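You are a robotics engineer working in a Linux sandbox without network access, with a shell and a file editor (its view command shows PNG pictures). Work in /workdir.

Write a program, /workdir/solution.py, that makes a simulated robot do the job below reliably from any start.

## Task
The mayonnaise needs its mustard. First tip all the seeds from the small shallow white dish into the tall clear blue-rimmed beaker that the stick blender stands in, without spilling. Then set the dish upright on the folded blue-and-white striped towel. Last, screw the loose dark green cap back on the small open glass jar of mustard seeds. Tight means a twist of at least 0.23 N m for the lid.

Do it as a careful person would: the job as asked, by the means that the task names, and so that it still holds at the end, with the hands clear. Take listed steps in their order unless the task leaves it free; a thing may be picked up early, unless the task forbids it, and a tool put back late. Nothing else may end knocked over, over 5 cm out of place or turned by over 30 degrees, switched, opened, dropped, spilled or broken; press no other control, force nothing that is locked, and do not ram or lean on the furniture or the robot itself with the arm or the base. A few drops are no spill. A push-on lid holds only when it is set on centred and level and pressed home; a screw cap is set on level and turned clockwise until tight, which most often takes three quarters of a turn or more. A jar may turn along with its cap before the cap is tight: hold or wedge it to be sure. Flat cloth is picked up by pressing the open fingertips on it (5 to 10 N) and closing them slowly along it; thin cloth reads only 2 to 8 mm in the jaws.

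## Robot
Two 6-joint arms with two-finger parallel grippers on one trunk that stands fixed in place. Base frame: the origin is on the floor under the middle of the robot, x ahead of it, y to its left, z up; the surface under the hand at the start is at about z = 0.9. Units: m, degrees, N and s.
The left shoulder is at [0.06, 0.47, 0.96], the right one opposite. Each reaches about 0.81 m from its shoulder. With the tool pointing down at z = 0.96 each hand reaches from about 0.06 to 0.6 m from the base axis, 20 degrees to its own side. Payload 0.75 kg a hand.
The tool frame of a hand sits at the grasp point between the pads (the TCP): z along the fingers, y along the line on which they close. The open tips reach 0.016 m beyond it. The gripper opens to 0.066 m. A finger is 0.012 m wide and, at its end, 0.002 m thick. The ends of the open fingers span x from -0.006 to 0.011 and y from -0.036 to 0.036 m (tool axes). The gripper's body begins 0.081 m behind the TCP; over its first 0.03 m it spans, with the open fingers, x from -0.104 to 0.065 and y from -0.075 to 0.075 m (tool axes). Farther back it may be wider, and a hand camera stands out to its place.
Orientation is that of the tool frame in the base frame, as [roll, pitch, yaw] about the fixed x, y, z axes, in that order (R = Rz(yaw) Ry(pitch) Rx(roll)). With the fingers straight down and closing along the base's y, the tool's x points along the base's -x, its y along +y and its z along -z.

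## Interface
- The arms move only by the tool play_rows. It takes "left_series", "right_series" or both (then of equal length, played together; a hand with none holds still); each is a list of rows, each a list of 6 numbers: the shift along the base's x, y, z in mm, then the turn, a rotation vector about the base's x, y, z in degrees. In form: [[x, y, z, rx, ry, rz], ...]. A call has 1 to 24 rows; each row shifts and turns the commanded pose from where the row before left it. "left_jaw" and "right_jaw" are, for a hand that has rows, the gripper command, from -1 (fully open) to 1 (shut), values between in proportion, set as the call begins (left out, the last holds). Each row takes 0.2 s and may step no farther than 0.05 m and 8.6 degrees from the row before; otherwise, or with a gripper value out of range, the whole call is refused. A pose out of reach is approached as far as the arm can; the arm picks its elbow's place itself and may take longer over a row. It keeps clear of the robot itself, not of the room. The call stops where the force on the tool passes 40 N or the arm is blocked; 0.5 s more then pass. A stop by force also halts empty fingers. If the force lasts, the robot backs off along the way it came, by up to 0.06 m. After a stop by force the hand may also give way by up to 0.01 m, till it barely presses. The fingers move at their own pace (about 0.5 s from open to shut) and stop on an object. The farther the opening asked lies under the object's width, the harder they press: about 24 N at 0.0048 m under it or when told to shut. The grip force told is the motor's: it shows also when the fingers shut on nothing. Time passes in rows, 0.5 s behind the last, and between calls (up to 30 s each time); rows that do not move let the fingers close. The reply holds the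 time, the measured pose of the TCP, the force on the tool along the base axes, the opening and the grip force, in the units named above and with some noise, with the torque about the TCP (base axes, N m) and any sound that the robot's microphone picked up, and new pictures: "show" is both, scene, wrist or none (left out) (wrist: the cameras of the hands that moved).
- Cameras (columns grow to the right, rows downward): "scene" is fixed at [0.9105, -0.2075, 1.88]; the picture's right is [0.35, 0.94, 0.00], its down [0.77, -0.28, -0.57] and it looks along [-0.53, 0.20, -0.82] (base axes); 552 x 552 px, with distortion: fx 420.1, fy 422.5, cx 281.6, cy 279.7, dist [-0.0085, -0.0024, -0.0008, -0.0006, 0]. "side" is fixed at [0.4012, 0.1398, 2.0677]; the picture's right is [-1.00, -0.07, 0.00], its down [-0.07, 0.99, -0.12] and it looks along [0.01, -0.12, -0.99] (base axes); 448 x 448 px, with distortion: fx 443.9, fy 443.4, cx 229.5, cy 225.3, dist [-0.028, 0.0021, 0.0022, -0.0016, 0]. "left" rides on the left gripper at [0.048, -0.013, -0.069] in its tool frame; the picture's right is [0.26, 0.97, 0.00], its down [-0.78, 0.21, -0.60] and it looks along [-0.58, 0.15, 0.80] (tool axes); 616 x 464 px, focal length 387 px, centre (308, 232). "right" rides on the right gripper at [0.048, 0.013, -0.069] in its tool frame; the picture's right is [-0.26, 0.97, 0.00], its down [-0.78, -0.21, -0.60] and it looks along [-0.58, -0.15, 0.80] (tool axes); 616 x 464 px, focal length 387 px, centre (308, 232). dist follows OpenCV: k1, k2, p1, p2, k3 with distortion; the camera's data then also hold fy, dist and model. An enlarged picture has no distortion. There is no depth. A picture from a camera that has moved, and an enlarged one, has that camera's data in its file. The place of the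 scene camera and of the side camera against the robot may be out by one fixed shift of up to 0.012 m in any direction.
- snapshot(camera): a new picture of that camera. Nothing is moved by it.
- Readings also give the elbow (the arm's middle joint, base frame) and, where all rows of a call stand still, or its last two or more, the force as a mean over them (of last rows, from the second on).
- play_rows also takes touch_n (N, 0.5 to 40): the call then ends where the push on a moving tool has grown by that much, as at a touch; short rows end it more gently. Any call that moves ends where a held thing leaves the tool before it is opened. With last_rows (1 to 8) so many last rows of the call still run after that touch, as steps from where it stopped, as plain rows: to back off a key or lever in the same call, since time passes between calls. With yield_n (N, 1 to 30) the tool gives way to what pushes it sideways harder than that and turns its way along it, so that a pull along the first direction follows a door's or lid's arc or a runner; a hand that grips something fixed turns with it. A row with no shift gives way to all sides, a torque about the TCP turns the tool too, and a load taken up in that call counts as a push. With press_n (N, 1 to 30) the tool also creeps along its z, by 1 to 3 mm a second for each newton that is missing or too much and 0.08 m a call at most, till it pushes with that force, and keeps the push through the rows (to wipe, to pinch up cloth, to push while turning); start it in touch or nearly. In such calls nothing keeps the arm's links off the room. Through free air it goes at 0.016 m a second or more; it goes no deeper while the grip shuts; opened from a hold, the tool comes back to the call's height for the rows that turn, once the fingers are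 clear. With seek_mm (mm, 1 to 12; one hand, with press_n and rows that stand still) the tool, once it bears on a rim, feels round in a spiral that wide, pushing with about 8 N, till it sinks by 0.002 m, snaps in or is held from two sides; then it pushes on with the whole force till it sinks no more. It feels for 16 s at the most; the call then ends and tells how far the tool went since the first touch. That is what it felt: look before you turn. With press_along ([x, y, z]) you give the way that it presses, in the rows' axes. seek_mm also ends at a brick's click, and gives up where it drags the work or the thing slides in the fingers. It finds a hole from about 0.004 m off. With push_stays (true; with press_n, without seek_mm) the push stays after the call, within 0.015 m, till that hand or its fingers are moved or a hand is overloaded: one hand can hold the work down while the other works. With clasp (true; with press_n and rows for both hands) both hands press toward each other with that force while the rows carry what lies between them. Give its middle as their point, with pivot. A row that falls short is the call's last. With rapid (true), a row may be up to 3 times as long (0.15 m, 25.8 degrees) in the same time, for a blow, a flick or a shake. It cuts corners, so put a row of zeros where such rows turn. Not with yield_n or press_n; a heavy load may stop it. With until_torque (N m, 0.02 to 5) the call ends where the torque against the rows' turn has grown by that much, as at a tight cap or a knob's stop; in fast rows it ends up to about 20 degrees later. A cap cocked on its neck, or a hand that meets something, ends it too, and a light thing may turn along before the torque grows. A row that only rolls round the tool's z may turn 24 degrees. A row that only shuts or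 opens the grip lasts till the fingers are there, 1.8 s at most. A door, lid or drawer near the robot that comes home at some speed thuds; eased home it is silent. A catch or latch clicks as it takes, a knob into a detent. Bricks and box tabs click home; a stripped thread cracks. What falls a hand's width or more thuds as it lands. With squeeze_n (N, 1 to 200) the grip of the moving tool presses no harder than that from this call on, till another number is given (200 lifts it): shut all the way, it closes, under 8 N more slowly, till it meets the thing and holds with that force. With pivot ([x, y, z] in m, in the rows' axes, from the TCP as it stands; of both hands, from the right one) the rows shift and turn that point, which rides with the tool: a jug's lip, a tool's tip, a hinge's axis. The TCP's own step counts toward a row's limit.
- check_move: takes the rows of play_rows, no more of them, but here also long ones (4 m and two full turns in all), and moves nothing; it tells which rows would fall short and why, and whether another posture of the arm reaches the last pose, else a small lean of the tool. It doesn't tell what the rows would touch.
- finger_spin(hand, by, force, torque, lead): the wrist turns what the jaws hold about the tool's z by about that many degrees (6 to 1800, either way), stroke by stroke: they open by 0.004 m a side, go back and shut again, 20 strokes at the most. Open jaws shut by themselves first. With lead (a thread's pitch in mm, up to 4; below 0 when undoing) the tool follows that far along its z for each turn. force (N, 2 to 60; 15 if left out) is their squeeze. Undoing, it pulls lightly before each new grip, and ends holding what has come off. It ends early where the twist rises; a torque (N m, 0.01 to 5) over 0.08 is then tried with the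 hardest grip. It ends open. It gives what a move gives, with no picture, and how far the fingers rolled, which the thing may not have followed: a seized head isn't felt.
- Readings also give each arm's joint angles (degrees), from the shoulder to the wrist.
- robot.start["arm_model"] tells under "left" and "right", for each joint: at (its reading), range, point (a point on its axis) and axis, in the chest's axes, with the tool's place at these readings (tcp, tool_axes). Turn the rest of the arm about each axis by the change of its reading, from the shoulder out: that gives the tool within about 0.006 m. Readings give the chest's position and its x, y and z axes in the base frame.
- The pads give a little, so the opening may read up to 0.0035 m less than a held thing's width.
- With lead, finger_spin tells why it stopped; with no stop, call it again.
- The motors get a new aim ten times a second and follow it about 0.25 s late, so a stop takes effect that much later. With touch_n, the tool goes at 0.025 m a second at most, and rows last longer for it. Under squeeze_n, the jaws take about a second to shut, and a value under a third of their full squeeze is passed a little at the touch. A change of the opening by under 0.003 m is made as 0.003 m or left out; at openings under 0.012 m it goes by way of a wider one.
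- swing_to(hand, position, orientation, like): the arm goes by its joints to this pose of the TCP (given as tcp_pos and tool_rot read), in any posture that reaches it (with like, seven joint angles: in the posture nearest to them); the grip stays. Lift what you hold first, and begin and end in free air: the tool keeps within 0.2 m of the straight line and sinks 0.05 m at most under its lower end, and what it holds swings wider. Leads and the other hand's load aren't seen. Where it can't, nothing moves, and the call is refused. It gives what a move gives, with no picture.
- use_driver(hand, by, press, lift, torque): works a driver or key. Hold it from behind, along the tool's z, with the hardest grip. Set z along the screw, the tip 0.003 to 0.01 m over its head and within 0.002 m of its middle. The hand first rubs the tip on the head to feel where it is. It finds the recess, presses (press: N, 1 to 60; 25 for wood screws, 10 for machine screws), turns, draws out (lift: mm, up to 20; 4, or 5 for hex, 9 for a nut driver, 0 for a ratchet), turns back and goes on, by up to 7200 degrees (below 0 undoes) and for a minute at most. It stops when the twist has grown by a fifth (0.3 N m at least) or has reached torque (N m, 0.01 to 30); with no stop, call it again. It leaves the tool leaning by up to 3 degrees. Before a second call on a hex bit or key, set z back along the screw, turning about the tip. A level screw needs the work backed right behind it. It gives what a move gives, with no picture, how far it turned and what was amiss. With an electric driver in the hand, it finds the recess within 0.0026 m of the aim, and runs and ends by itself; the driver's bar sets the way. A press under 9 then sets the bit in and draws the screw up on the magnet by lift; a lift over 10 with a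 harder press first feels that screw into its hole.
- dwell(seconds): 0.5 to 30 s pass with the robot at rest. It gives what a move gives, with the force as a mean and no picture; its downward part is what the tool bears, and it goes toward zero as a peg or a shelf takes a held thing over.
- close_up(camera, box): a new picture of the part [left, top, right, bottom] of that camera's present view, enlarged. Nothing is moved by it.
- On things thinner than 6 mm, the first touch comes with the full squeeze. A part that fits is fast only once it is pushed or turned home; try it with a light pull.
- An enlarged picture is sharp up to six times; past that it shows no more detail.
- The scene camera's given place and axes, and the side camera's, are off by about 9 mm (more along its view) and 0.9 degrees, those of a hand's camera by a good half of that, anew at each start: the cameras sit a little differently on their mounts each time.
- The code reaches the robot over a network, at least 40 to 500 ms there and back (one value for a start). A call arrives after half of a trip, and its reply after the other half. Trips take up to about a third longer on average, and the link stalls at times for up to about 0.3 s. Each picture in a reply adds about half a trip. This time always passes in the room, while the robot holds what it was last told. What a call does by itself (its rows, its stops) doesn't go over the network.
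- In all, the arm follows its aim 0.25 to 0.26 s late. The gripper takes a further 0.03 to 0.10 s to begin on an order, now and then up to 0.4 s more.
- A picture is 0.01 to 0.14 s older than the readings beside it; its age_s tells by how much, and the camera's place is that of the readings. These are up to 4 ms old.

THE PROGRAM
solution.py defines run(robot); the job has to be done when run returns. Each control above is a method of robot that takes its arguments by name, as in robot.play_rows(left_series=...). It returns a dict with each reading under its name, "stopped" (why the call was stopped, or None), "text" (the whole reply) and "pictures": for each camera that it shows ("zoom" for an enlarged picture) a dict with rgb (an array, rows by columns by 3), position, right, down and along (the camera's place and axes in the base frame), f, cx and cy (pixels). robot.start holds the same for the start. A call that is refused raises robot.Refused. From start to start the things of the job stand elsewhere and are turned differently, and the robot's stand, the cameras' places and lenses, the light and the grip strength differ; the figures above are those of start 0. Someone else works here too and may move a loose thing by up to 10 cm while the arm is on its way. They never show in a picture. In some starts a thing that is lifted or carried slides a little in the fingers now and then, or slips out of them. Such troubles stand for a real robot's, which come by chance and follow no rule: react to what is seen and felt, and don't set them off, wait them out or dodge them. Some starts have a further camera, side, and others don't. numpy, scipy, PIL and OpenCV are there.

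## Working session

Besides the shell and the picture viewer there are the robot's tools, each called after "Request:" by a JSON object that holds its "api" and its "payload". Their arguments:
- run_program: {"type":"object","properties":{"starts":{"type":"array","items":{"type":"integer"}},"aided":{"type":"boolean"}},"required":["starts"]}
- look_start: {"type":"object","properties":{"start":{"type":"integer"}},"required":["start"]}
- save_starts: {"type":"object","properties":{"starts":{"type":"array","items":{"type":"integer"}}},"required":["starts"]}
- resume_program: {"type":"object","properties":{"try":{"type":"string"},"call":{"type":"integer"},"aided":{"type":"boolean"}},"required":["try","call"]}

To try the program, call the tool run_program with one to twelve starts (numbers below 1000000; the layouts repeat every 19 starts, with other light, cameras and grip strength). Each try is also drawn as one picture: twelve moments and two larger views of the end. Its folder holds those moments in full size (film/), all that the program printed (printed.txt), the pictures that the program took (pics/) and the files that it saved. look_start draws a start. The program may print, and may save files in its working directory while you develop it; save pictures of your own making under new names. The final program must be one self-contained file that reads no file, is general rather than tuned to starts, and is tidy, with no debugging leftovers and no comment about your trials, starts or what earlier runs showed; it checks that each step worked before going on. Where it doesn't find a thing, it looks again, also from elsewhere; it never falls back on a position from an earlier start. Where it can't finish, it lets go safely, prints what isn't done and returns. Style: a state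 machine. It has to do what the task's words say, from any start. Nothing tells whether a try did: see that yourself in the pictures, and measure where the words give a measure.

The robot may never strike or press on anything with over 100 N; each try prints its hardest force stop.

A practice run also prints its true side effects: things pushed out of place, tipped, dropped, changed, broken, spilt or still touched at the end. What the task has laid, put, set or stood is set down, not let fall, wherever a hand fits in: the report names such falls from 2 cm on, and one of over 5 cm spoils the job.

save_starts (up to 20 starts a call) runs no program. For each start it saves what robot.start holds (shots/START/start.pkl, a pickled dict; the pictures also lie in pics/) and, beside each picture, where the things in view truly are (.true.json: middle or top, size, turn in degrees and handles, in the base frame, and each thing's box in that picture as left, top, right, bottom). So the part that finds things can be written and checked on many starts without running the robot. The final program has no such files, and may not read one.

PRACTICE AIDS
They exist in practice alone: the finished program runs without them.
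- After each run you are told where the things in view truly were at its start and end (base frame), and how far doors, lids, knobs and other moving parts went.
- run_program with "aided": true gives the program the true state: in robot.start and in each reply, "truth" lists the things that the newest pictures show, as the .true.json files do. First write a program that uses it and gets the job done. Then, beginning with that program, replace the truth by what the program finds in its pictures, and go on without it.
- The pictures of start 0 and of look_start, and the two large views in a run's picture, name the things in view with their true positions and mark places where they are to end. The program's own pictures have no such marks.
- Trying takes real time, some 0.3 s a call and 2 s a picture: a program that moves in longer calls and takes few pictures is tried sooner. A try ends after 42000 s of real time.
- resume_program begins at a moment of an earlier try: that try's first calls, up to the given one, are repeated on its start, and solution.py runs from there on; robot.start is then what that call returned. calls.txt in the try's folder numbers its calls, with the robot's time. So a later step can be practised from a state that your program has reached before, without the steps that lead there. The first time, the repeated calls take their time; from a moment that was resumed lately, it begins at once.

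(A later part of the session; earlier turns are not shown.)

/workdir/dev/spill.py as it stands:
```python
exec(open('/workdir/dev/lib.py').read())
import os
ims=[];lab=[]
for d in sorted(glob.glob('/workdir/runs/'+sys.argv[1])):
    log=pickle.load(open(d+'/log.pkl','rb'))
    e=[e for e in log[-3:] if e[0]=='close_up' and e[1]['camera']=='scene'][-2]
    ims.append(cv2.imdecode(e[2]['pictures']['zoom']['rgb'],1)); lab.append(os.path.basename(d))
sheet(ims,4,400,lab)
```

View /workdir/dev/m.png

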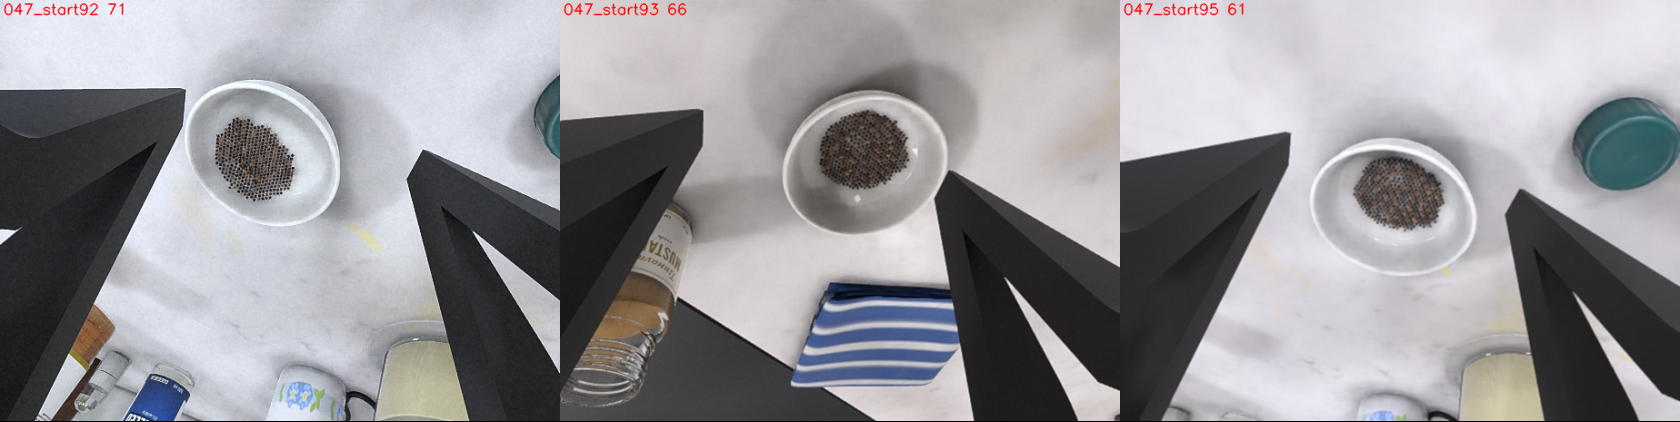

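```bash
cd /workdir && cat src/80_job.py
```

```text
# --------------------------------------------------------------------------------------
# The job, as a state machine. Each state is a method that returns the next state.
# --------------------------------------------------------------------------------------

State = enum.Enum("State", "SURVEY PINCH_DISH CARRY_DISH POUR SET_DISH PASS_DISH CHECK_DISH HOLD_JAR SIGHT_NECK "
                           "GRIP_CAP CARRY_CAP CENTRE_CAP SEAT_CAP SCREW_CAP UNSCREW_CAP TIGHTEN_CAP RELEASE_JAR "
                           "PARK RECOVER GIVE_UP DONE")
MISHAPS = (Trouble, ValueError, IndexError, cv2.error)    # a step that fails, or a picture that no fit can read
MOST_VISITS, MOST_RECOVERIES, MOST_POURS, MOST_SEATINGS = 30, 10, 3, 6
CAP_OPENING, TIGHT, LEAST_TURN, MOST_TURN = 0.054, 0.23, 150.0, 900.0
HELD_WIDTH = {"dish": (0.0012, 0.014), "jar": (0.036, 0.048), "cap": (0.031, 0.043)}
SQUEEZE = {"dish": 13, "jar": FULL_SQUEEZE, "cap": FULL_SQUEEZE}    # a dish that shifts in a hard grip flings its seeds


class Job:
    def __init__(self, robot):
        self.link, self.world = Link(robot), World()
        self.arms = {hand: Arm(hand, self.link, self.world) for hand in HANDS}
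        self.left, self.right = self.arms["left"], self.arms["right"]
        self.eyes = Eyes(self.link, self.world, self.arms)
        self.dish_arm = self.left
        self.dish_is_tilted = self.dish_is_empty = self.dish_is_set = self.cap_is_on = self.cap_is_tight = False
        self.tilting = self.jar_home = self.jar_side = None
        self.stroke_start = self.neck_sighting = self.first_sighting = None
        self.pours = self.seatings = 0
        self.turned = self.sunk = self.idle_twist = 0.0

    def run(self, state):
        visits = collections.Counter()
        while state is not State.DONE:
            visits[state] += 1
            if visits[state] > (MOST_RECOVERIES if state is State.RECOVER else MOST_VISITS):
                state = State.GIVE_UP
            try:
                state = getattr(self, state.name.lower())()
            except MISHAPS as trouble:
                print(f"{state.name}: {trouble}")
                state = State.RECOVER
        for part, done in (("tipping all the seeds into the beaker", self.dish_is_empty),
                           ("setting the dish on the towel", self.dish_is_set),
                           ("screwing the cap tight", self.cap_is_tight)):
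            print(f"{'Done' if done else 'Not done'}: {part}.")

    # ---- Steps that several states share ----

    def room(self, arm, ignore=(), width=None, load=None):
        held = [] if arm.load is None else [arm.load.name]
        body = hand_balls(arm.hand, arm.width if width is None else width, load or arm.load)
        return Room(self.world, arm.hand, body, self.arms[OTHER[arm.hand]].balls(), [*ignore, *held])

    def go_to_rest(self, arm):
        if np.abs(arm.joints_read - arm.rest).max() > 10:
            arm.travel(self.room(arm), arm.rest, within=0.03)

    def search(self, name):
        """Look for the thing with all cameras, with the free arms in one place after another."""
        for arm, swing in ((self.left, -35), (self.left, -58), (self.left, -12), (self.left, 35),
                           (self.right, 50), (self.right, 28)):
            if arm.load is None:
                arm.travel(self.room(arm), arm.rest + [swing, 12, -14, 0, 6, 0], within=0.03)
                found = self.eyes.glance(arm, name) or self.eyes.spot(name)
                if arm is self.right:
                    self.go_to_rest(arm)
                if found:
                    return
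        raise Trouble(f"the {name} is nowhere to be seen")

    def inspect(self, arm, name):
        """Have a close look at the thing with the hand's camera."""
        if arm.width < 0.06:
            arm.set_jaws(FULL_OPENING)
        for distance in (0.2, 0.26, 0.17):
            room = self.room(arm)
            middle = self.world.place(name) + PATCHES[name][0] * UP
            q = lookout(room, self.world.mount[arm.hand], middle, arm.joints, distance)
            if q is not None:
                arm.travel(room, q, within=0.02)
                if self.eyes.glance(arm, name):
                    return
                if not self.eyes.spot(name):
                    self.search(name)
        raise Trouble(f"the {arm.hand} hand gets no good look at the {name}")

    def has_moved(self, arm, name):
        before = self.world.place(name)
        if not self.eyes.glance(arm, name, 0.012):
            self.eyes.spot(name)
        return norm(self.world.place(name) - before) > 0.012

    def line_up(self, arm, name, aim, doubt=0.012):
        """Take the hand to its aim, a function of the thing's place, until its camera confirms that it is there."""
        planned = self.world.place(name)
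        for _ in range(4):
            arm.move(aim(self.world.place(name)), 0.012, within=0.002)
            expected = apply(inverse(arm.tool), self.world.place(name) + SHAPES[name].height / 2 * UP)
            if not self.eyes.glance(arm, name, doubt) or norm(self.world.place(name) - planned) > 0.02:
                raise Trouble(f"the {name} isn't where the {arm.hand} hand was to take it")
            if norm(apply(arm.tool, expected) - SHAPES[name].height / 2 * UP - self.world.place(name)) < 0.004:
                return
        raise Trouble(f"the {arm.hand} hand can't line up with the {name}")

    def hover(self, arm, tool, heights, enough=0.012):
        """Go to the lowest of these heights over the pose that leaves enough room, or else to the clearest."""
        room = self.room(arm)
        q = postures(arm.hand, pose(np.outer(heights, UP)) @ tool)[0]
        q = q[np.isfinite(room.cost(q, 0.003))]
        if not len(q):
            raise Trouble(f"the {arm.hand} hand has no room to come down")
        arm.travel(room, q[np.minimum(room.clearance(q), enough).argmax()])

    @staticmethod
    def holds(arm):
        return arm.width > HELD_WIDTH[arm.load.name][0]

    def check_load(self, arm):
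        """Make sure that the hand still holds its load, and see how that sits now."""
        if not self.holds(arm):
            raise Trouble(f"the {arm.load.name} isn't in the {arm.hand} hand")
        self.eyes.load_seen(arm)

    @staticmethod
    def close_on(arm, name, frame):
        """Shut the fingers softly, which centres the thing in that pose between them, then grip it."""
        arm.set_jaws(0, squeeze_n=2)
        arm.set_jaws(arm.width + 0.002, squeeze_n=FULL_SQUEEZE)
        arm.set_jaws(0, squeeze_n=SQUEEZE[name])
        least, most = HELD_WIDTH[name]
        if not least < arm.width < most:
            raise Trouble(f"the fingers have missed the {name}")
        arm.take(name, inverse(arm.tool) @ frame)

    def put_down(self, arm, place, droop=0.0):
        """Stand the load level on the place below it, and let go."""
        if droop:
            self.roll_level(arm, place, droop)
        else:
            down = arm.holding_at(place)
            arm.move(shifted(down, 0.008 * UP), 0.012, within=0.003, tries=2)
            arm.move(down, 0.005, within=0.002, tries=1)
        self.world.set_moved(arm.load.name, pose(place))
        arm.let_go(arm.width + 0.015)

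    @staticmethod
    def roll_level(arm, place, droop):
        """Land a drooping dish and lower it on the outer finger. Gripped, it would snap level and fling its seeds."""
        arm.take("dish", righted(arm.load))
        down, rolling = arm.holding_at(place), arm.held[:3, :3] @ ROLLING
        arm.move(shifted(down, droop * rolling + 0.012 * UP), 0.008, tries=0)
        arm.move(shifted(down, droop * rolling + 0.003 * UP), 0.004, tries=0)
        arm.set_jaws(arm.width + 0.002, squeeze_n=FULL_SQUEEZE)
        arm.move(shifted(down, 0.007 * UP), 0.004, tries=0)

    def set_aside(self, arm, dislike):
        """Stand the load on a bare place with room round it and a low dislike, keeping it upright on the way."""
        room, droop = self.room(arm), droop_of(arm.load) if self.has_slipped(arm) else 0.0
        in_hand = righted(arm.load) if droop else arm.load.frame
        landing = self.room(arm, load=Load(arm.load.name, in_hand))
        places = np.array([(x, y, self.world.counter_z) for x, y in PLAN[::10, ::10].reshape(-1, 2)])
        gaps = self.world.gaps_round(arm.load.name, places)
        for i in ranked(np.where(gaps > 0.012, dislike(places) - 2 * np.minimum(gaps, 0.05), np.inf), 40):
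            q, _ = way_to_set_down(landing, [places[i]], in_hand, arm.joints, droop)
            if q is None:
                continue
            path = level_carry(room, in_hand, arm.joints, q)
            if path is not None:
                arm.follow(path, 0.018)
            elif self.world.poured:
                arm.travel(room, q)
            else:
                continue
            self.check_load(arm)
            self.put_down(arm, places[i], droop)
            return
        raise Trouble(f"there is no place to leave the {arm.load.name}")

    def back_off(self, arm):
        """Draw the open hand away from what it stands round: a level one backward, any other upward."""
        if self.room(arm).clearance(arm.joints) < 0.012:
            along = arm.tool[:3, 2]
            backward = shifted(arm.tool, 0.012 * UP - 0.065 * along * [1, 1, 0])
            path = [arm.joints]
            for tool in straight(arm.tool, backward if along[2] > -0.35 else drawn_up(arm.tool, 0.033), 0.004):
                path.append(joints_near(arm.hand, path[-1], tool))
            arm.follow(path, 0.012)

    # ---- Finding everything ----

    def survey(self):
        for arm in self.arms.values():
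            if arm.hand not in self.world.mount:
                self.eyes.calibrate(arm)
        for name in [name for name in THINGS if not self.eyes.spot(name, cameras=2)]:
            self.search(name)
        for name in ("beaker", "cap", "jar"):
            self.inspect(self.left, name)
        return State.PINCH_DISH

    # ---- The seeds and the dish ----

    def best_pinch(self, arm):
        """The grip and the posture for taking the dish, if there are any; by choice such that it can be poured."""
        room, options = self.room(arm, ["dish", "towel"], PINCH_OPENING), []
        for grip, dislike in RIM_GRIPS:
            loaded, pours = self.room(arm, ["dish"], 0.005, Load("dish", inverse(grip))), [(100, None)]
            if arm is self.left and not self.world.poured:
                pours += ways_to_pour(self.world, loaded, inverse(grip))
            pinches = ways_to_pinch(room, self.world.place("dish"), grip, arm.joints)
            options += [(dislike + a + b, grip, q, tilting, loaded) for a, q in pinches for b, tilting in pours]
        for _, grip, q, tilting, loaded in sorted(options, key=lambda option: option[0]):
            if tilting is None or level_carry(loaded, inverse(grip), q, tilting[0]) is not None:
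                return grip, q
        return None, None

    def change_hands(self):
        self.go_to_rest(self.dish_arm)
        self.dish_arm = self.arms[OTHER[self.dish_arm.hand]]
        return State.PINCH_DISH

    def pinch_dish(self):
        arm = self.dish_arm
        self.inspect(arm, "dish")
        grip, q = self.best_pinch(arm)
        if grip is None:
            return self.change_hands()
        facing = (tool_pose(arm.hand, q) @ inverse(grip))[:3, :3]
        arm.set_jaws(PINCH_OPENING)
        self.hover(arm, tool_pose(arm.hand, q), [0.05, 0.07, 0.1, 0.13])
        if self.has_moved(arm, "dish"):
            return State.PINCH_DISH
        self.line_up(arm, "dish", lambda place: drawn_up(pose(place, facing) @ grip, PINCH_DEPTH + 0.008))
        arm.move(pose(self.world.place("dish"), facing) @ grip, 0.008, within=0.0013)
        dish = arm.tool @ inverse(grip)
        self.gauge_wall(arm)
        self.close_on(arm, "dish", dish)
        arm.rise(0.03, 0.008)
        self.check_firmness(arm)
        if self.world.poured:
            return State.SET_DISH
        return State.CARRY_DISH if arm is self.left else State.PASS_DISH

    @staticmethod
    def gauge_wall(arm):
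        """Find a firm depth on the dish's wall: the deeper they reach, the farther it keeps the fingers apart."""
        for _ in range(4):
            arm.set_jaws(0, squeeze_n=2)
            width = arm.width
            if WALL_WIDTH[0] < width < WALL_WIDTH[1]:
                return
            arm.set_jaws(width + 0.005, squeeze_n=FULL_SQUEEZE)
            if width < HELD_WIDTH["dish"][0]:
                break
            arm.move(drawn_up(arm.tool, 0.002 if width > WALL_WIDTH[0] else -0.005), 0.004, within=0.0012, tries=1)
        raise Trouble("the fingers find no firm place on the dish's wall")

    @staticmethod
    def has_slipped(arm):
        return arm.load.name == "dish" and (tipping_of(arm.load) > 12 or arm.width < 0.005)

    def check_firmness(self, arm):
        self.check_load(arm)
        if self.has_slipped(arm):
            raise Trouble("the dish has slipped in the fingers")

    def check_pinch(self, arm):
        self.check_load(arm)
        if tipping_of(arm.load) > MOST_TIPPING:
            raise Trouble("the fingers barely hold the dish")

    def carry_dish(self):
        arm = self.left
        self.eyes.spot("beaker")
        room = self.room(arm)
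        for _, self.tilting in ways_to_pour(self.world, room, arm.load.frame):
            path = level_carry(room, arm.load.frame, arm.joints, self.tilting[0])
            if path is not None:
                break
        else:
            raise Trouble("there is no way to pour with this grip")
        planned = arm.load.frame
        if arm.held[2, 3] < self.world.counter_z + 0.1:
            rising, path = np.array_split(path, 2)
            arm.follow(rising, 0.018)
            self.check_firmness(arm)
        arm.follow(path, 0.018)
        self.check_pinch(arm)
        slid = norm(change_between(planned, arm.load.frame)[:3]) > 0.007
        return State.CARRY_DISH if self.has_moved(arm, "beaker") or slid else State.POUR

    def pour(self):
        arm = self.left
        self.dish_is_tilted = True
        arm.follow(self.tilting[:14], 0.02)
        arm.settle(self.tilting[13], 0.004, tries=2)
        self.check_pinch(arm)
        arm.follow(self.tilting[14:], 0.011, pause=6)
        self.tilt_back()
        self.check_pinch(arm)
        self.pours += 1
        self.dish_is_empty = self.eyes.seeds_left(arm) < 1
        self.world.poured = self.dish_is_empty or self.pours == MOST_POURS
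        return State.SET_DISH if self.world.poured else State.CARRY_DISH

    def tilt_back(self):
        reached = norm(self.tilting - self.left.joints).argmin()
        self.left.follow(self.tilting[reached::-1], 0.03)
        self.dish_is_tilted = False

    def set_dish(self):
        arm = self.dish_arm
        self.check_pinch(arm)
        self.eyes.spot("towel")
        towel = self.world.place("towel")
        inward = unit((SHOULDER[arm.hand] - towel) * [1, 1, 0])
< truncated lines 314-357 >
...ome)]
            best = min(options, key=lambda option: option[0], default=[np.inf])
            if best[0] < 25 * distance + 3.5:
                break
        if not np.isfinite(best[0]):
            raise Trouble("the jar can't be held where both hands reach it")
        return best[1:]

    def capping_cost(self, place, holding):
        """How hard the left hand's work would be with the jar held there by the right arm in that posture."""
        def room(load):
            right_arm = arm_balls("right", holding, hand_balls("right", 0.043, load))
            return Room(self.world, "left", hand_balls("left", CAP_OPENING), right_arm, ["jar", "cap"])

        cost, _ = way_to_screw(room(None), pose(place + 0.008 * heading(azimuth_of(place - SHOULDER["left"]))))
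        if np.isfinite(cost) and not self.cap_is_on:
            jar = Load("jar", inverse(tool_pose("right", holding)) @ pose(place))
            cost += way_to_reach_cap(room(jar), self.world.frames["cap"], self.left.rest, 0.04)[0]
        return cost

    def hold_jar(self):
        arm = self.right
        self.go_to_rest(self.left)
        self.inspect(arm, "jar")
        work_place, side, q = self.best_hold()
        shift, self.jar_side = work_place - self.world.place("jar"), side
        arm.travel(self.room(arm), q - 4 * LOWER)
        if self.has_moved(arm, "jar"):
            return State.HOLD_JAR
        self.line_up(arm, "jar", lambda place: before_jar(place, side), 0.03)
        self.line_up(arm, "jar", lambda place: jar_grip(place - 0.045 * heading(side) + 0.006 * UP, side))
        place = self.world.place("jar")
        if self.jar_home is None:
            self.jar_home = place
        arm.move(jar_grip(place + 0.006 * UP, side), 0.012, tries=0)
        self.grip_jar()
        for within in (0.008, 0.012, 0.012, 0.015, 0.015):
            if shift.any() and not self.jar_is_at(place + shift, within):
                self.shift_jar(place + shift)
                self.grip_jar()
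        for within in (0.005, 0.007):
            if not self.jar_is_at(self.world.place("jar"), within):
                self.let_jar_go()
                self.grip_jar()
        arm.set_jaws(0, bearing=0.7)
        return State.SIGHT_NECK

    def grip_jar(self):
        self.right.move(jar_grip(self.world.place("jar"), self.jar_side), 0.006, within=0.0015)
        self.close_on(self.right, "jar", self.world.frames["jar"])
        self.eyes.jar_in_hand()

    def held_jar(self):
        """The place on the counter under the jar in the right hand."""
        return np.r_[apply(self.right.held, JAR_GRIP_HEIGHT * UP)[:2], self.world.counter_z]

    def shift_jar(self, goal):
        """Carry the held jar toward the goal for as long as it stays off the counter. Stand it down and let it go."""
        arm, standing = self.right, self.right.held[2, 3]
        arm.inch(0.008, 0.003)
        for _ in range(8):
            self.eyes.jar_in_hand(lifted=True)
            way = (goal - self.held_jar()) * [1, 1, 0]
            if norm(way) < 0.007 or arm.held[2, 3] < standing + 0.001 or not self.holds(arm):
                break
            arm.move(shifted(arm.tool, way / np.ceil(norm(way) / 0.045)), 0.01, tries=0)
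        arm.inch(min(standing - arm.held[2, 3], 0), 0.003)
        self.let_jar_go()

    def jar_is_at(self, place, within):
        return norm((self.held_jar() - place)[:2]) < within

    def let_jar_go(self):
        self.world.set_moved("jar", pose(self.held_jar()))
        self.right.set_jaws(0, squeeze_n=2)
        self.right.let_go(FULL_OPENING)

    def sight_neck(self):
        """Look at the held jar from three sides, in the posture in which the cap will be set on."""
        arm = self.left
        self.world.set_moved("jar", self.world.frames["jar"])
        self.eyes.spot("jar")
        _, self.stroke_start = way_to_screw(self.room(arm, ["jar"], CAP_OPENING), self.world.frames["jar"])
        if self.stroke_start is None:
            raise Trouble("the left hand has no room over the jar")
        arm.set_jaws(FULL_OPENING)
        self.hover(arm, cap_grip(self.world.frames["jar"], self.stroke_start), [CAP_HOVER], 0.006)
        cap = self.eyes.cap_near(self.world.frames["jar"] @ pose(CAP_SET_ON * UP))
        self.cap_is_on = cap is not None
        if self.cap_is_on:
            self.note_jar(cap[:3, 3] - CAP_SET_ON * UP)
            return State.SCREW_CAP
        views = []
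        for roll in (0, STROKE / 2, STROKE / 2):
            arm.follow([arm.joints + roll * ROLL], 0.04)
            views.append(self.eyes.view(arm.hand))
        place = self.eyes.jar_below(views)
        if place is None:
            raise Trouble("the jar's neck doesn't show clearly")
        self.note_jar(place)
        self.first_sighting, self.seatings = self.neck_sighting, 0
        self.idle_twist += self.twist()
        return State.GRIP_CAP

    def note_jar(self, place):
        self.neck_sighting = self.left.joints_read, apply(inverse(self.left.tool), place)

    def sighted_jar(self, sighting=None):
        """The held jar's pose by the left arm's own measure, so that the errors of its joints cancel."""
        joints_read, in_tool = sighting or self.neck_sighting
        return pose(apply(tool_pose("left", joints_read + self.world.joint_errors("left")), in_tool))

    def grip_cap(self):
        arm = self.left
        self.inspect(arm, "cap")
        _, side = way_to_reach_cap(self.room(arm, ["cap"], CAP_OPENING), self.world.frames["cap"], arm.joints, 0.04)
        if side is None:
            raise Trouble("the left hand finds no way to take the cap")
        grip = cap_grip(pose(), side, 0.0015)
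        arm.set_jaws(CAP_OPENING)
        self.hover(arm, self.world.frames["cap"] @ grip, [0.035, 0.06, 0.1])
        if self.has_moved(arm, "cap"):
            return State.GRIP_CAP
        self.line_up(arm, "cap", lambda place: pose(place + 0.02 * UP) @ grip)
        arm.move(self.world.frames["cap"] @ grip, 0.008, within=0.0015)
        self.close_on(arm, "cap", self.world.frames["cap"])
        arm.rise(0.03)
        self.check_load(arm)
        return State.CARRY_CAP

    def carry_cap(self):
        arm, heights = self.left, CAP_HOVER + np.arange(0.002, 0.02, 0.006)
        self.hover(arm, cap_grip(self.sighted_jar(), self.stroke_start), heights, 0.005)
        self.check_load(arm)
        return State.CENTRE_CAP

    def bring_cap_to(self, height, step, tries=0):
        """Move the held cap to this height on the jar's axis."""
        self.left.move(self.left.holding_at(apply(self.sighted_jar(), height * UP)), step, within=0.001, tries=tries)

    def cap_over_jar(self):
        """Where the held cap is, from the jar's foot."""
        self.check_load(self.left)
        return self.left.held[:3, 3] - self.sighted_jar()[:3, 3]

    def centre_cap(self):
        """Line the cap up just over the neck by the right hand's camera, which sees both from below."""
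        for attempt in range(4):
            self.bring_cap_to(CAP_OVER_RIM, 0.005, tries=2)
            cap = self.cap_over_jar()
            offset = self.eyes.cap_beside_neck(cap[2])
            if offset is not None:
                self.note_jar(apply(self.sighted_jar(), cap * [1, 1, 0] - offset))
                if norm(offset) < 0.0008 + 0.0002 * attempt:
                    break
            elif norm(change_between(self.sighted_jar(), self.sighted_jar(self.first_sighting))[:2]) > 0.0035:
                self.neck_sighting = self.first_sighting
        return State.SEAT_CAP

    def seat_cap(self):
        """Lower the cap over the neck. Where it bears on the rim instead, stir it until it drops."""
        arm = self.left
        for height, limit in ((0.094, 0.0975), (CAP_SET_ON - 0.001, 0.0945)):
            self.bring_cap_to(height, 0.003)
            cap = self.cap_over_jar()
            for radius in (0.0017, 0.0032):
                if cap[2] > limit:
                    arm.stir(radius)
                    cap = self.cap_over_jar()
            if cap[2] > limit or tilt_of(arm.held) > 8:
                self.note_jar(apply(self.sighted_jar(), np.clip(cap[2] - CAP_ON_RIM, -0.002, 0.003) * UP))
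                arm.rise(CAP_OVER_RIM - height, 0.005)
                self.seatings += 1
                if self.seatings == MOST_SEATINGS:
                    raise Trouble("the cap doesn't go over the neck")
                return State.CENTRE_CAP
            self.note_jar(apply(self.sighted_jar(), cap * [1, 1, 0]))
        self.cap_is_on, self.turned = True, 0.0
        return State.SCREW_CAP

    def regrip_cap(self, azimuth):
        """Let go of the cap on the jar, roll the hand to that azimuth, take the cap again and bear down on it."""
        arm, on_jar = self.left, self.sighted_jar() @ pose(CAP_SET_ON * UP)
        arm.let_go(CAP_OPENING)
        start = postures(arm.hand, cap_grip(on_jar, azimuth))[0]
        arm.follow([arm.joints + (start - arm.joints) * ROLL], 0.04)
        cap = self.eyes.cap_near(on_jar)
        if cap is None:
            raise Trouble("the cap doesn't show on the jar")
        level = pose(apply(cap, SHAPES["cap"].height / 2 * UP) - SHAPES["cap"].height / 2 * UP)
        self.sunk = self.sunk + on_jar[2, 3] - level[2, 3] if self.turned else 0.0
        self.note_jar(level[:3, 3] - CAP_SET_ON * UP)
        arm.move(cap_grip(level, azimuth), 0.005, within=0.0012, tries=3)
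        self.close_on(arm, "cap", cap)
        arm.set_jaws(0, bearing=1.0)

    def turn_cap(self, angle, **options):
        """Turn the gripped cap along its thread, clockwise from above; True if that was stopped."""
        arm, before = self.left, self.left.joints
        end = joints_near(arm.hand, before, shifted(arm.tool, -THREAD_PITCH * angle / 360 * UP))
        stopped = arm.follow([end + angle * ROLL], 0.02, pause=3, **options)
        self.turned += (arm.joints - before) @ ROLL
        return bool(stopped)

    def twist(self):
        """The torque with which the left hand turns the cap."""
        return -self.left.reading("moment") @ self.left.tool_read[:3, 2] - self.idle_twist

    def cap_rides_high(self):
        """Whether the cap has failed to sink along its thread while it was turned."""
        return self.sunk < THREAD_PITCH * min(self.turned / 360, 0.7) - 0.003

    def screw_cap(self):
        self.regrip_cap(self.stroke_start)
        if self.cap_rides_high():
            return State.UNSCREW_CAP
        if self.turn_cap(STROKE, until_torque=0.15):
            return State.TIGHTEN_CAP
        if self.turned > MOST_TURN:
            raise Trouble("the cap's thread doesn't take")
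        return State.SCREW_CAP

    def unscrew_cap(self):
        """Back off a cap that has gone on crooked. If it is stuck, turning on would wrench the jar from its hold."""
        self.regrip_cap(self.stroke_start - STROKE)
        self.turn_cap(-15)
        if -self.twist() > TIGHT + 2 * self.idle_twist:
            print("The cap is stuck before it is down.")
            return State.RELEASE_JAR
        self.turn_cap(15 - STROKE)
        if self.turned > -20:
            return State.UNSCREW_CAP
        self.turned = 0.0
        return State.SCREW_CAP

    def tighten_cap(self):
        """Turn on in small steps until the twist is well over what is asked, or grows no more."""
        self.regrip_cap(self.stroke_start)
        if self.cap_rides_high():
            return State.UNSCREW_CAP
        twists = []
        while len(twists) < 30 and np.sum(np.array(twists) > TIGHT) < 9:
            self.turn_cap(2.0)
            twists.append(self.twist())
            if len(twists) > 1 and min(twists[-2:]) > 1.55 * TIGHT:
                break
        reached = max(map(min, twists, twists[1:]))
        if reached < 1.15 * TIGHT:
            return State.SCREW_CAP
        if self.turned < LEAST_TURN:
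            return State.UNSCREW_CAP
        print(f"The cap is tightened with {reached:.2f} N m; it has turned by {self.turned:.0f} degrees "
              f"and sunk by {1000 * self.sunk:.1f} mm.")
        self.cap_is_tight = True
        return State.RELEASE_JAR

    def release_jar(self):
        if self.left.load is not None:
            self.left.let_go(CAP_OPENING)
            self.left.rise(0.028)
        self.go_to_rest(self.left)
        if self.jar_is_at(self.jar_home, 0.025):
            self.let_jar_go()
        else:
            self.shift_jar(self.jar_home)
        if norm(self.world.place("jar") - self.jar_home) > 0.03:
            self.grip_jar()
            return State.RELEASE_JAR
        self.back_off(self.right)
        return State.PARK

    # ---- Ending, and getting out of trouble ----

    def park(self):
        for arm in self.arms.values():
            self.go_to_rest(arm)
        if self.eyes.spot("dish") and not self.dish_is_on_towel():
            self.dish_is_set = False
            return State.PINCH_DISH
        return State.DONE

    def is_lifted(self, arm):
        """Whether the hand's load would fall if it were let go."""
        name = arm.load.name
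        if not self.holds(arm) or name == "jar" or (name == "cap" and self.cap_is_on):
            return False
        self.eyes.load_seen(arm)
        return arm.held[2, 3] > self.world.counter_z + self.world.support(name, arm.held[:3, 3]) + 0.006

    def free_hand(self, arm):
        """Leave what the hand holds standing safely, and draw the hand back."""
        arm.play([arm.aim] * 4)
        if self.dish_is_tilted:
            self.tilt_back()
        if arm.load is not None:
            place = arm.held[:3, 3]
            self.world.set_moved(arm.load.name, pose([*place[:2], self.world.counter_z]))
            if self.is_lifted(arm):
                handy = place if self.has_slipped(arm) else SHOULDER[arm.hand] + 0.36 * X
                self.set_aside(arm, lambda places: norm(places - handy) + 0.7 * norm(places - place))
        arm.let_go(min(arm.width + 0.02, FULL_OPENING))
        self.back_off(arm)

    def recover(self):
        self.free_hand(self.left)
        if not (self.cap_is_on and self.right.load and self.right.load.name == "jar" and self.holds(self.right)):
            self.go_to_rest(self.left)
            self.free_hand(self.right)
            self.go_to_rest(self.right)
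            self.world.forget_errors("right")
        if len(self.world.frames) < len(THINGS):
            return State.SURVEY
        if not self.dish_is_set:
            return State.PINCH_DISH
        if self.right.load is None:
            return State.PARK if self.cap_is_tight else State.HOLD_JAR
        return State.RELEASE_JAR if self.cap_is_tight else State.SIGHT_NECK

    def give_up(self):
        for step, arm in itertools.product((self.free_hand, self.go_to_rest), self.arms.values()):
            try:
                step(arm)
            except MISHAPS as trouble:
                print(f"GIVE_UP: {trouble}")
        return State.DONE


def run(robot):
    Job(robot).run(State.SURVEY)
```

```bash
cd /workdir && cat dev/n.sh; grep -n "=====" runs/047_start89/notes.txt | sed -n '19,42p'; python dev/spill.py '047*' | tail -3
```

```text
#!/bin/bash
# n.sh run [from [to]] : notes without the routine sightings
sed -n "/${2:-SURVEY}/,/${3:-XXXX}/p" /workdir/runs/$1/notes.txt | grep -v "^\[[0-9]*\] \(see.*chi [0-9]*$\|  no\|mount\)" | cut -c1-${W:-190}
97:[212] ===== TIGHTEN_CAP t 408.800
101:[226] ===== RELEASE_JAR t 435.700
104:[240] ===== RELEASE_JAR t 465.000
107:[252] ===== RELEASE_JAR t 487.500
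110:[264] ===== RELEASE_JAR t 510.500
113:[276] ===== RELEASE_JAR t 532.700
116:[288] ===== RELEASE_JAR t 555.500
119:[300] ===== RELEASE_JAR t 578.100
122:[312] ===== RELEASE_JAR t 600.400
125:[324] ===== RELEASE_JAR t 623.000
128:[335] ===== RELEASE_JAR t 643.700
131:[347] ===== RELEASE_JAR t 666.100
134:[362] ===== RELEASE_JAR t 694.100
137:[373] ===== RELEASE_JAR t 714.700
140:[387] ===== RELEASE_JAR t 741.000
143:[398] ===== RELEASE_JAR t 762.600
146:[410] ===== RELEASE_JAR t 784.700
149:[426] ===== RELEASE_JAR t 814.200
152:[438] ===== RELEASE_JAR t 836.600
155:[449] ===== RELEASE_JAR t 857.300
158:[460] ===== RELEASE_JAR t 878.100
161:[474] ===== RELEASE_JAR t 904.400
164:[482] ===== PARK t 921.000
```

```bash
cd /workdir && cat src/65_arm.py; grep -n "def jar_in_hand" -A42 src/70_eyes.py
```

```text
# --------------------------------------------------------------------------------------
# Moving an arm. Paths are planned in the joints, so that their friction can be made up for.
# --------------------------------------------------------------------------------------

SLACK = np.array([0.12, 0.82, 0.30, 0.10, 0.13, 0.08])    # how far a joint trails its aim
JITTER = np.array([0.07, 0.09, 0.12, 0.2, 0.15, 0.25])    # errors too small to be corrected
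MOST_LAG = np.array([6.0, 10, 12, 25, 12, 25])
MOST_PUSH = 0.024    # how far the aim may get ahead of a hand that is held back
FULL_SQUEEZE = 200


class Trouble(Exception):
    """A step did not go as planned."""


class Link:
    """The robot with its latest readings."""

    def __init__(self, robot):
        self.robot, self.readings = robot, robot.start

    def call(self, control, **arguments):
        try:
            reply = getattr(self.robot, control)(**arguments)
        except self.robot.Refused as refusal:
            raise Trouble(f"{control} was refused: {refusal}") from refusal
        if "left_tcp_pos" in reply:
            self.readings = reply
        return reply


def joints_near(hand, q, tool):
    """The posture close to q that puts the tool exactly there."""
    weights = np.array([1000, 1000, 1000, 3, 3, 3.0])
    slopes = tool_slopes(hand, q) * weights[:, None]
    miss = change_between(tool_pose(hand, q), tool) * weights
    return q + np.linalg.solve(slopes.T @ slopes + 0.3 * np.eye(6), slopes.T @ miss)


def drawn_up(tool, distance):
    """The pose that far upward along the faces of the fingers."""
    return shifted(tool, distance * unit(UP - tool[2, 1] * tool[:3, 1]))


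def paced(hand, path, step):
    """The path in even rows of at most that length, with shorter ones at both ends."""
    tools = tool_pose(hand, path)
    changes = np.array([change_between(a, b) for a, b in zip(tools, tools[1:])])
    rows = np.max([norm(changes[:, :3]), norm(changes[:, 3:]) / 200, np.abs(np.diff(path, axis=0)).max(1) / 270],
                  axis=0) / step
    along = np.r_[0, np.cumsum(rows + 1e-9)]
    shares = np.r_[0, 0.4, np.ones(int(along[-1] + 0.2)), 0.4].cumsum()
    return np.column_stack([np.interp(shares / shares[-1] * along[-1], along, joint) for joint in path.T])


class Arm:
    def __init__(self, hand, link, world):
        self.hand, self.link, self.world = hand, link, world
        self.aim = self.rest = self.arrived = self.joints_read
        self.trailing = np.zeros(6)
        self.load = None

    def reading(self, name):
        return np.array(self.link.readings[f"{self.hand}_{name}"])

    @property
    def tool_read(self):
        return pose(self.reading("tcp_pos"), Rotation.from_euler("xyz", self.reading("tool_rot"), True).as_matrix())

    @property
    def joints_read(self):
        rough = np.delete(self.reading("joint angles"), 2) * JOINT_SENSE[self.hand]
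        return joints_near(self.hand, rough, self.tool_read)

    @property
    def joints(self):
        return self.joints_read + self.world.joint_errors(self.hand)

    @property
    def tool(self):
        return tool_pose(self.hand, self.joints)

    @property
    def width(self):
        return float(self.reading("width"))

    @property
    def held(self):
        return self.tool @ self.load.frame

    def holding_at(self, place):
        """The tool's pose that has the load upright at this place."""
        return upright(self.held, place) @ inverse(self.load.frame)

    def balls(self, load=None):
        return arm_balls(self.hand, self.joints, hand_balls(self.hand, self.width, load))

    def take(self, name, in_hand):
        self.load = Load(name, in_hand, in_hand)

    def let_go(self, opening):
        self.set_jaws(opening, squeeze_n=FULL_SQUEEZE)
        self.load = None

    def play(self, aims, opening=None, **options):
        """Send the joints' aim through these postures, one to a row; why that was stopped, if it was."""
        tools = tool_pose(self.hand, np.array([self.aim, *aims]))
        changes = np.array([change_between(a, b) for a, b in zip(tools, tools[1:])])
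        rows = (changes * [1000, 1000, 1000, 1, 1, 1]).round(4).tolist()
        if opening is not None:
            options[f"{self.hand}_jaw"] = float(np.clip(1 - 2 * opening / FULL_OPENING, -1, 1))
        reply = self.link.call("play_rows", **{f"{self.hand}_series": rows}, **options)
        self.aim = aims[-1]
        self.check_arrival(reply)
        return reply["stopped"]

    def check_arrival(self, reply):
        """Where the arm was stopped or fell short, its aim is where it stands; only a stop on torque is wanted."""
        astray = "out of reach" in reply["text"] or np.any(np.abs(self.aim - self.joints_read) > MOST_LAG)
        if reply["stopped"] or astray:
            self.aim, self.arrived, self.trailing = self.joints_read, self.joints_read, np.zeros(6)
            if "torque grew" not in str(reply["stopped"]):
                raise Trouble(f"the {self.hand} arm didn't get there: {reply['stopped'] or 'it fell short'}")

    def note_creep(self):
        """A standing joint creeps toward its aim, and then trails it by less."""
        self.trailing = np.clip(self.trailing - (self.joints_read - self.arrived) / SLACK, -1, 1)
        self.arrived = self.joints_read

    def set_jaws(self, opening, bearing=0.0, **options):
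        """Move the fingers. The arm rests meanwhile so that it doesn't creep, or bears down a little."""
        self.note_creep()
        aim = self.aim + (bearing * LOWER - self.trailing) * SLACK
        self.trailing = bearing * LOWER
        self.play([aim] * 6, opening, **options)

    def follow(self, path, step=0.03, pause=2, **options):
        """Go through these postures; whether a stop on torque has ended the move."""
        self.note_creep()
        aims = [self.aim]
        for move in np.diff(paced(self.hand, np.vstack([self.joints, path]), step), axis=0):
            taken_up = (np.sign(move) - self.trailing) * ramp(np.abs(move), 0.01, 0.03)
            self.trailing = self.trailing + taken_up
            ends = np.array([aims[-1], aims[-1] + move + taken_up * SLACK])
            row = change_between(*tool_pose(self.hand, ends))
            aims += list(np.linspace(*ends, int(max(norm(row[:3]) / 0.045, norm(row[3:]) / 8.2)) + 2)[1:])
        aims += [aims[-1]] * pause
        for first in range(1, len(aims) - pause, 24):
            if self.play(aims[first:first + 24], **options):
                return True
        self.arrived = self.joints_read
        return False

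    def swing(self, q):
        """Go to the posture by the robot's own joint move."""
        aim, trailing = q - self.world.joint_errors(self.hand), np.sign(q - self.joints)
        tool = tool_pose(self.hand, aim)
        reply = self.link.call("swing_to", hand=self.hand, position=tool[:3, 3].tolist(),
                               orientation=Rotation.from_matrix(tool[:3, :3]).as_euler("xyz", True).tolist(),
                               like=np.insert(aim * JOINT_SENSE[self.hand], 2, 0).tolist())
        self.aim, self.arrived, self.trailing = aim, self.joints_read, trailing
        self.check_arrival(reply)

    def settle(self, q, within, tries=6):
        """Creep up on the posture until the tool is that close to its place. Ease off if it doesn't get on."""
        lag = self.aim - self.trailing * SLACK - self.joints_read
        for _ in range(tries):
            miss = change_between(self.tool, tool_pose(self.hand, q))
            if norm(miss[:3]) < within and norm(miss[3:]) < 500 * within:
                return
            self.follow([np.where(np.abs(q - self.joints) > JITTER, q, self.joints)], 0.01, pause=3)
            eased = self.joints_read + self.trailing * SLACK + lag
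            if norm(change_between(*tool_pose(self.hand, np.array([eased, self.aim])))[:3]) > MOST_PUSH:
                self.play(np.linspace(self.aim, eased, 6))
                raise Trouble(f"something is in the way of the {self.hand} hand")

    def path_through(self, tools):
        path = joint_path(self.hand, self.joints, tools)
        if path is None:
            raise Trouble(f"the {self.hand} arm can't reach that far")
        return path

    def move(self, tool, step=0.02, within=0.004, tries=6):
        """Take the tool straight to this pose."""
        path = self.path_through(straight(self.tool, tool, 0.008, 3.0))
        self.follow(path, step)
        self.settle(path[-1], within, tries)

    def rise(self, height, step=0.012):
        self.move(drawn_up(self.tool, height), step, tries=0)

    def inch(self, height, within):
        """Go up or down by a small height, or a little past it, without pushing hard or sideways."""
        goal = self.tool[2, 3] + height
        for longest in (abs(height), 0.007, 0.005):
            missing = goal - self.tool[2, 3]
            if missing * np.sign(height) > within:
                self.rise(np.clip(missing, -longest, longest), 0.005)

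    def stir(self, radius):
        """Take the hanging tool once round a small circle, by the waist and the wrist so that it keeps bearing down."""
        joints = np.eye(6)[[0, 4]]
        circle = np.vstack([radius * heading(np.arange(0, 361, 30)), np.zeros(3)])
        turns = np.linalg.solve(tool_slopes(self.hand, self.joints)[:2] @ joints.T, circle[:, :2].T)
        self.follow(self.joints + turns.T @ joints, radius / 2)

    def travel(self, room, q, within=0.004):
        """Take the arm through free air to this posture. Rows can't steer a straight wrist, so it swings past that."""
        path = room.route(self.joints, q)
        if path is None:
            raise Trouble(f"the {self.hand} arm has no free way")
        straight_wrist = np.flatnonzero(np.abs(path[:-1, 4]) < STRAIGHT_WRIST)
        if len(straight_wrist):
            self.follow(path[:straight_wrist[0] + 1])
            path = path[straight_wrist[-1] + 1:]
            self.swing(path[0])
        self.follow(path)
        self.settle(q, within)


140:    def jar_in_hand(self, lifted=False):
141-        """Find anew how the jar sits in the right hand; the view that shows it, None if it isn't clear."""
142-        view, arm = self.view("right", hide_arms=False), self.arms["right"]
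143-        tool = self.tool_of(view)
144-
145-        def merit(fit):
146-            """The jar may sit at any depth in the fingers but hardly to one side, nor lower unless it was lifted."""
147-            off = apply(inverse(tool) @ fit.frame, JAR_GRIP_HEIGHT * UP) - apply(arm.load.taken, JAR_GRIP_HEIGHT * UP)
148-            return fit.match - np.abs(off) @ [0 if lifted else 6, 15, 0]
149-
150-        guesses = [(tool @ arm.load.frame, 0.006), (tool @ arm.load.taken, 0.014)]
151-        guesses += [(shifted(tool @ arm.load.taken, -0.007 * slid * UP), 0.006) for slid in range(4 if lifted else 1)]
152-        best = max((fitted(view, SHAPES["jar"], guess, doubt, 3.0) for guess, doubt in guesses), key=merit)
153-        if best.match < 0.6:
154-            return None
155-        arm.load = arm.load._replace(frame=inverse(tool) @ best.frame)
156-        return view
157-
158-    def cap_beside_neck(self, height):
159-        """How far the cap, at that height on the held jar, is off its neck; None if the right hand can't see."""
160-        view = self.jar_in_hand()
161-        if view is None:
162-            return None
163-        jar = self.tool_of(view) @ self.arms["right"].load.frame
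164-        view.hide_hull(apply(jar, SHAPES["jar"].parts[1][0]), 3)
165-        offset, clearness = mouth_offset(view, apply(jar, height * UP))
166-        return offset if clearness > 0.34 + 20 * norm(offset) and np.abs(offset).max() < 0.0065 else None
167-
168-    def cap_near(self, guess):
169-        """The cap's pose close to the guess, seen from the left hand; None if it doesn't show there."""
170-        view = self.view("left", hide_arms=False)
171-        fit = best_of(fitted(view, SHAPES["cap"], guess, 0.01, lean) for lean in (3.5, 8.0))
172-        return fit.frame if fit.match > 0.6 and colour_share(view, "cap", fit.frame) > 0.4 else None
173-
174-    def jar_below(self, views):
175-        """Where the jar stands, by its neck in these views from above; None if that doesn't show clearly."""
176-        fits = {view: fitted(view, SHAPES["jar"], self.world.frames["jar"], 0.012, 0.2) for view in views}
177-        fits = {view: fit for view, fit in fits.items() if fit.match > 0.6 and fit.shown > 0.3}
178-        if not fits:
179-            return None
180-        z = self.world.counter_z
181-        z = np.clip(np.median([fit.place[2] for fit in fits.values()]), z - 0.0025, z + 0.0005)
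182-        places = {fit: foot_at_height(view, fit, 0.09, z) for view, fit in fits.items()}
```

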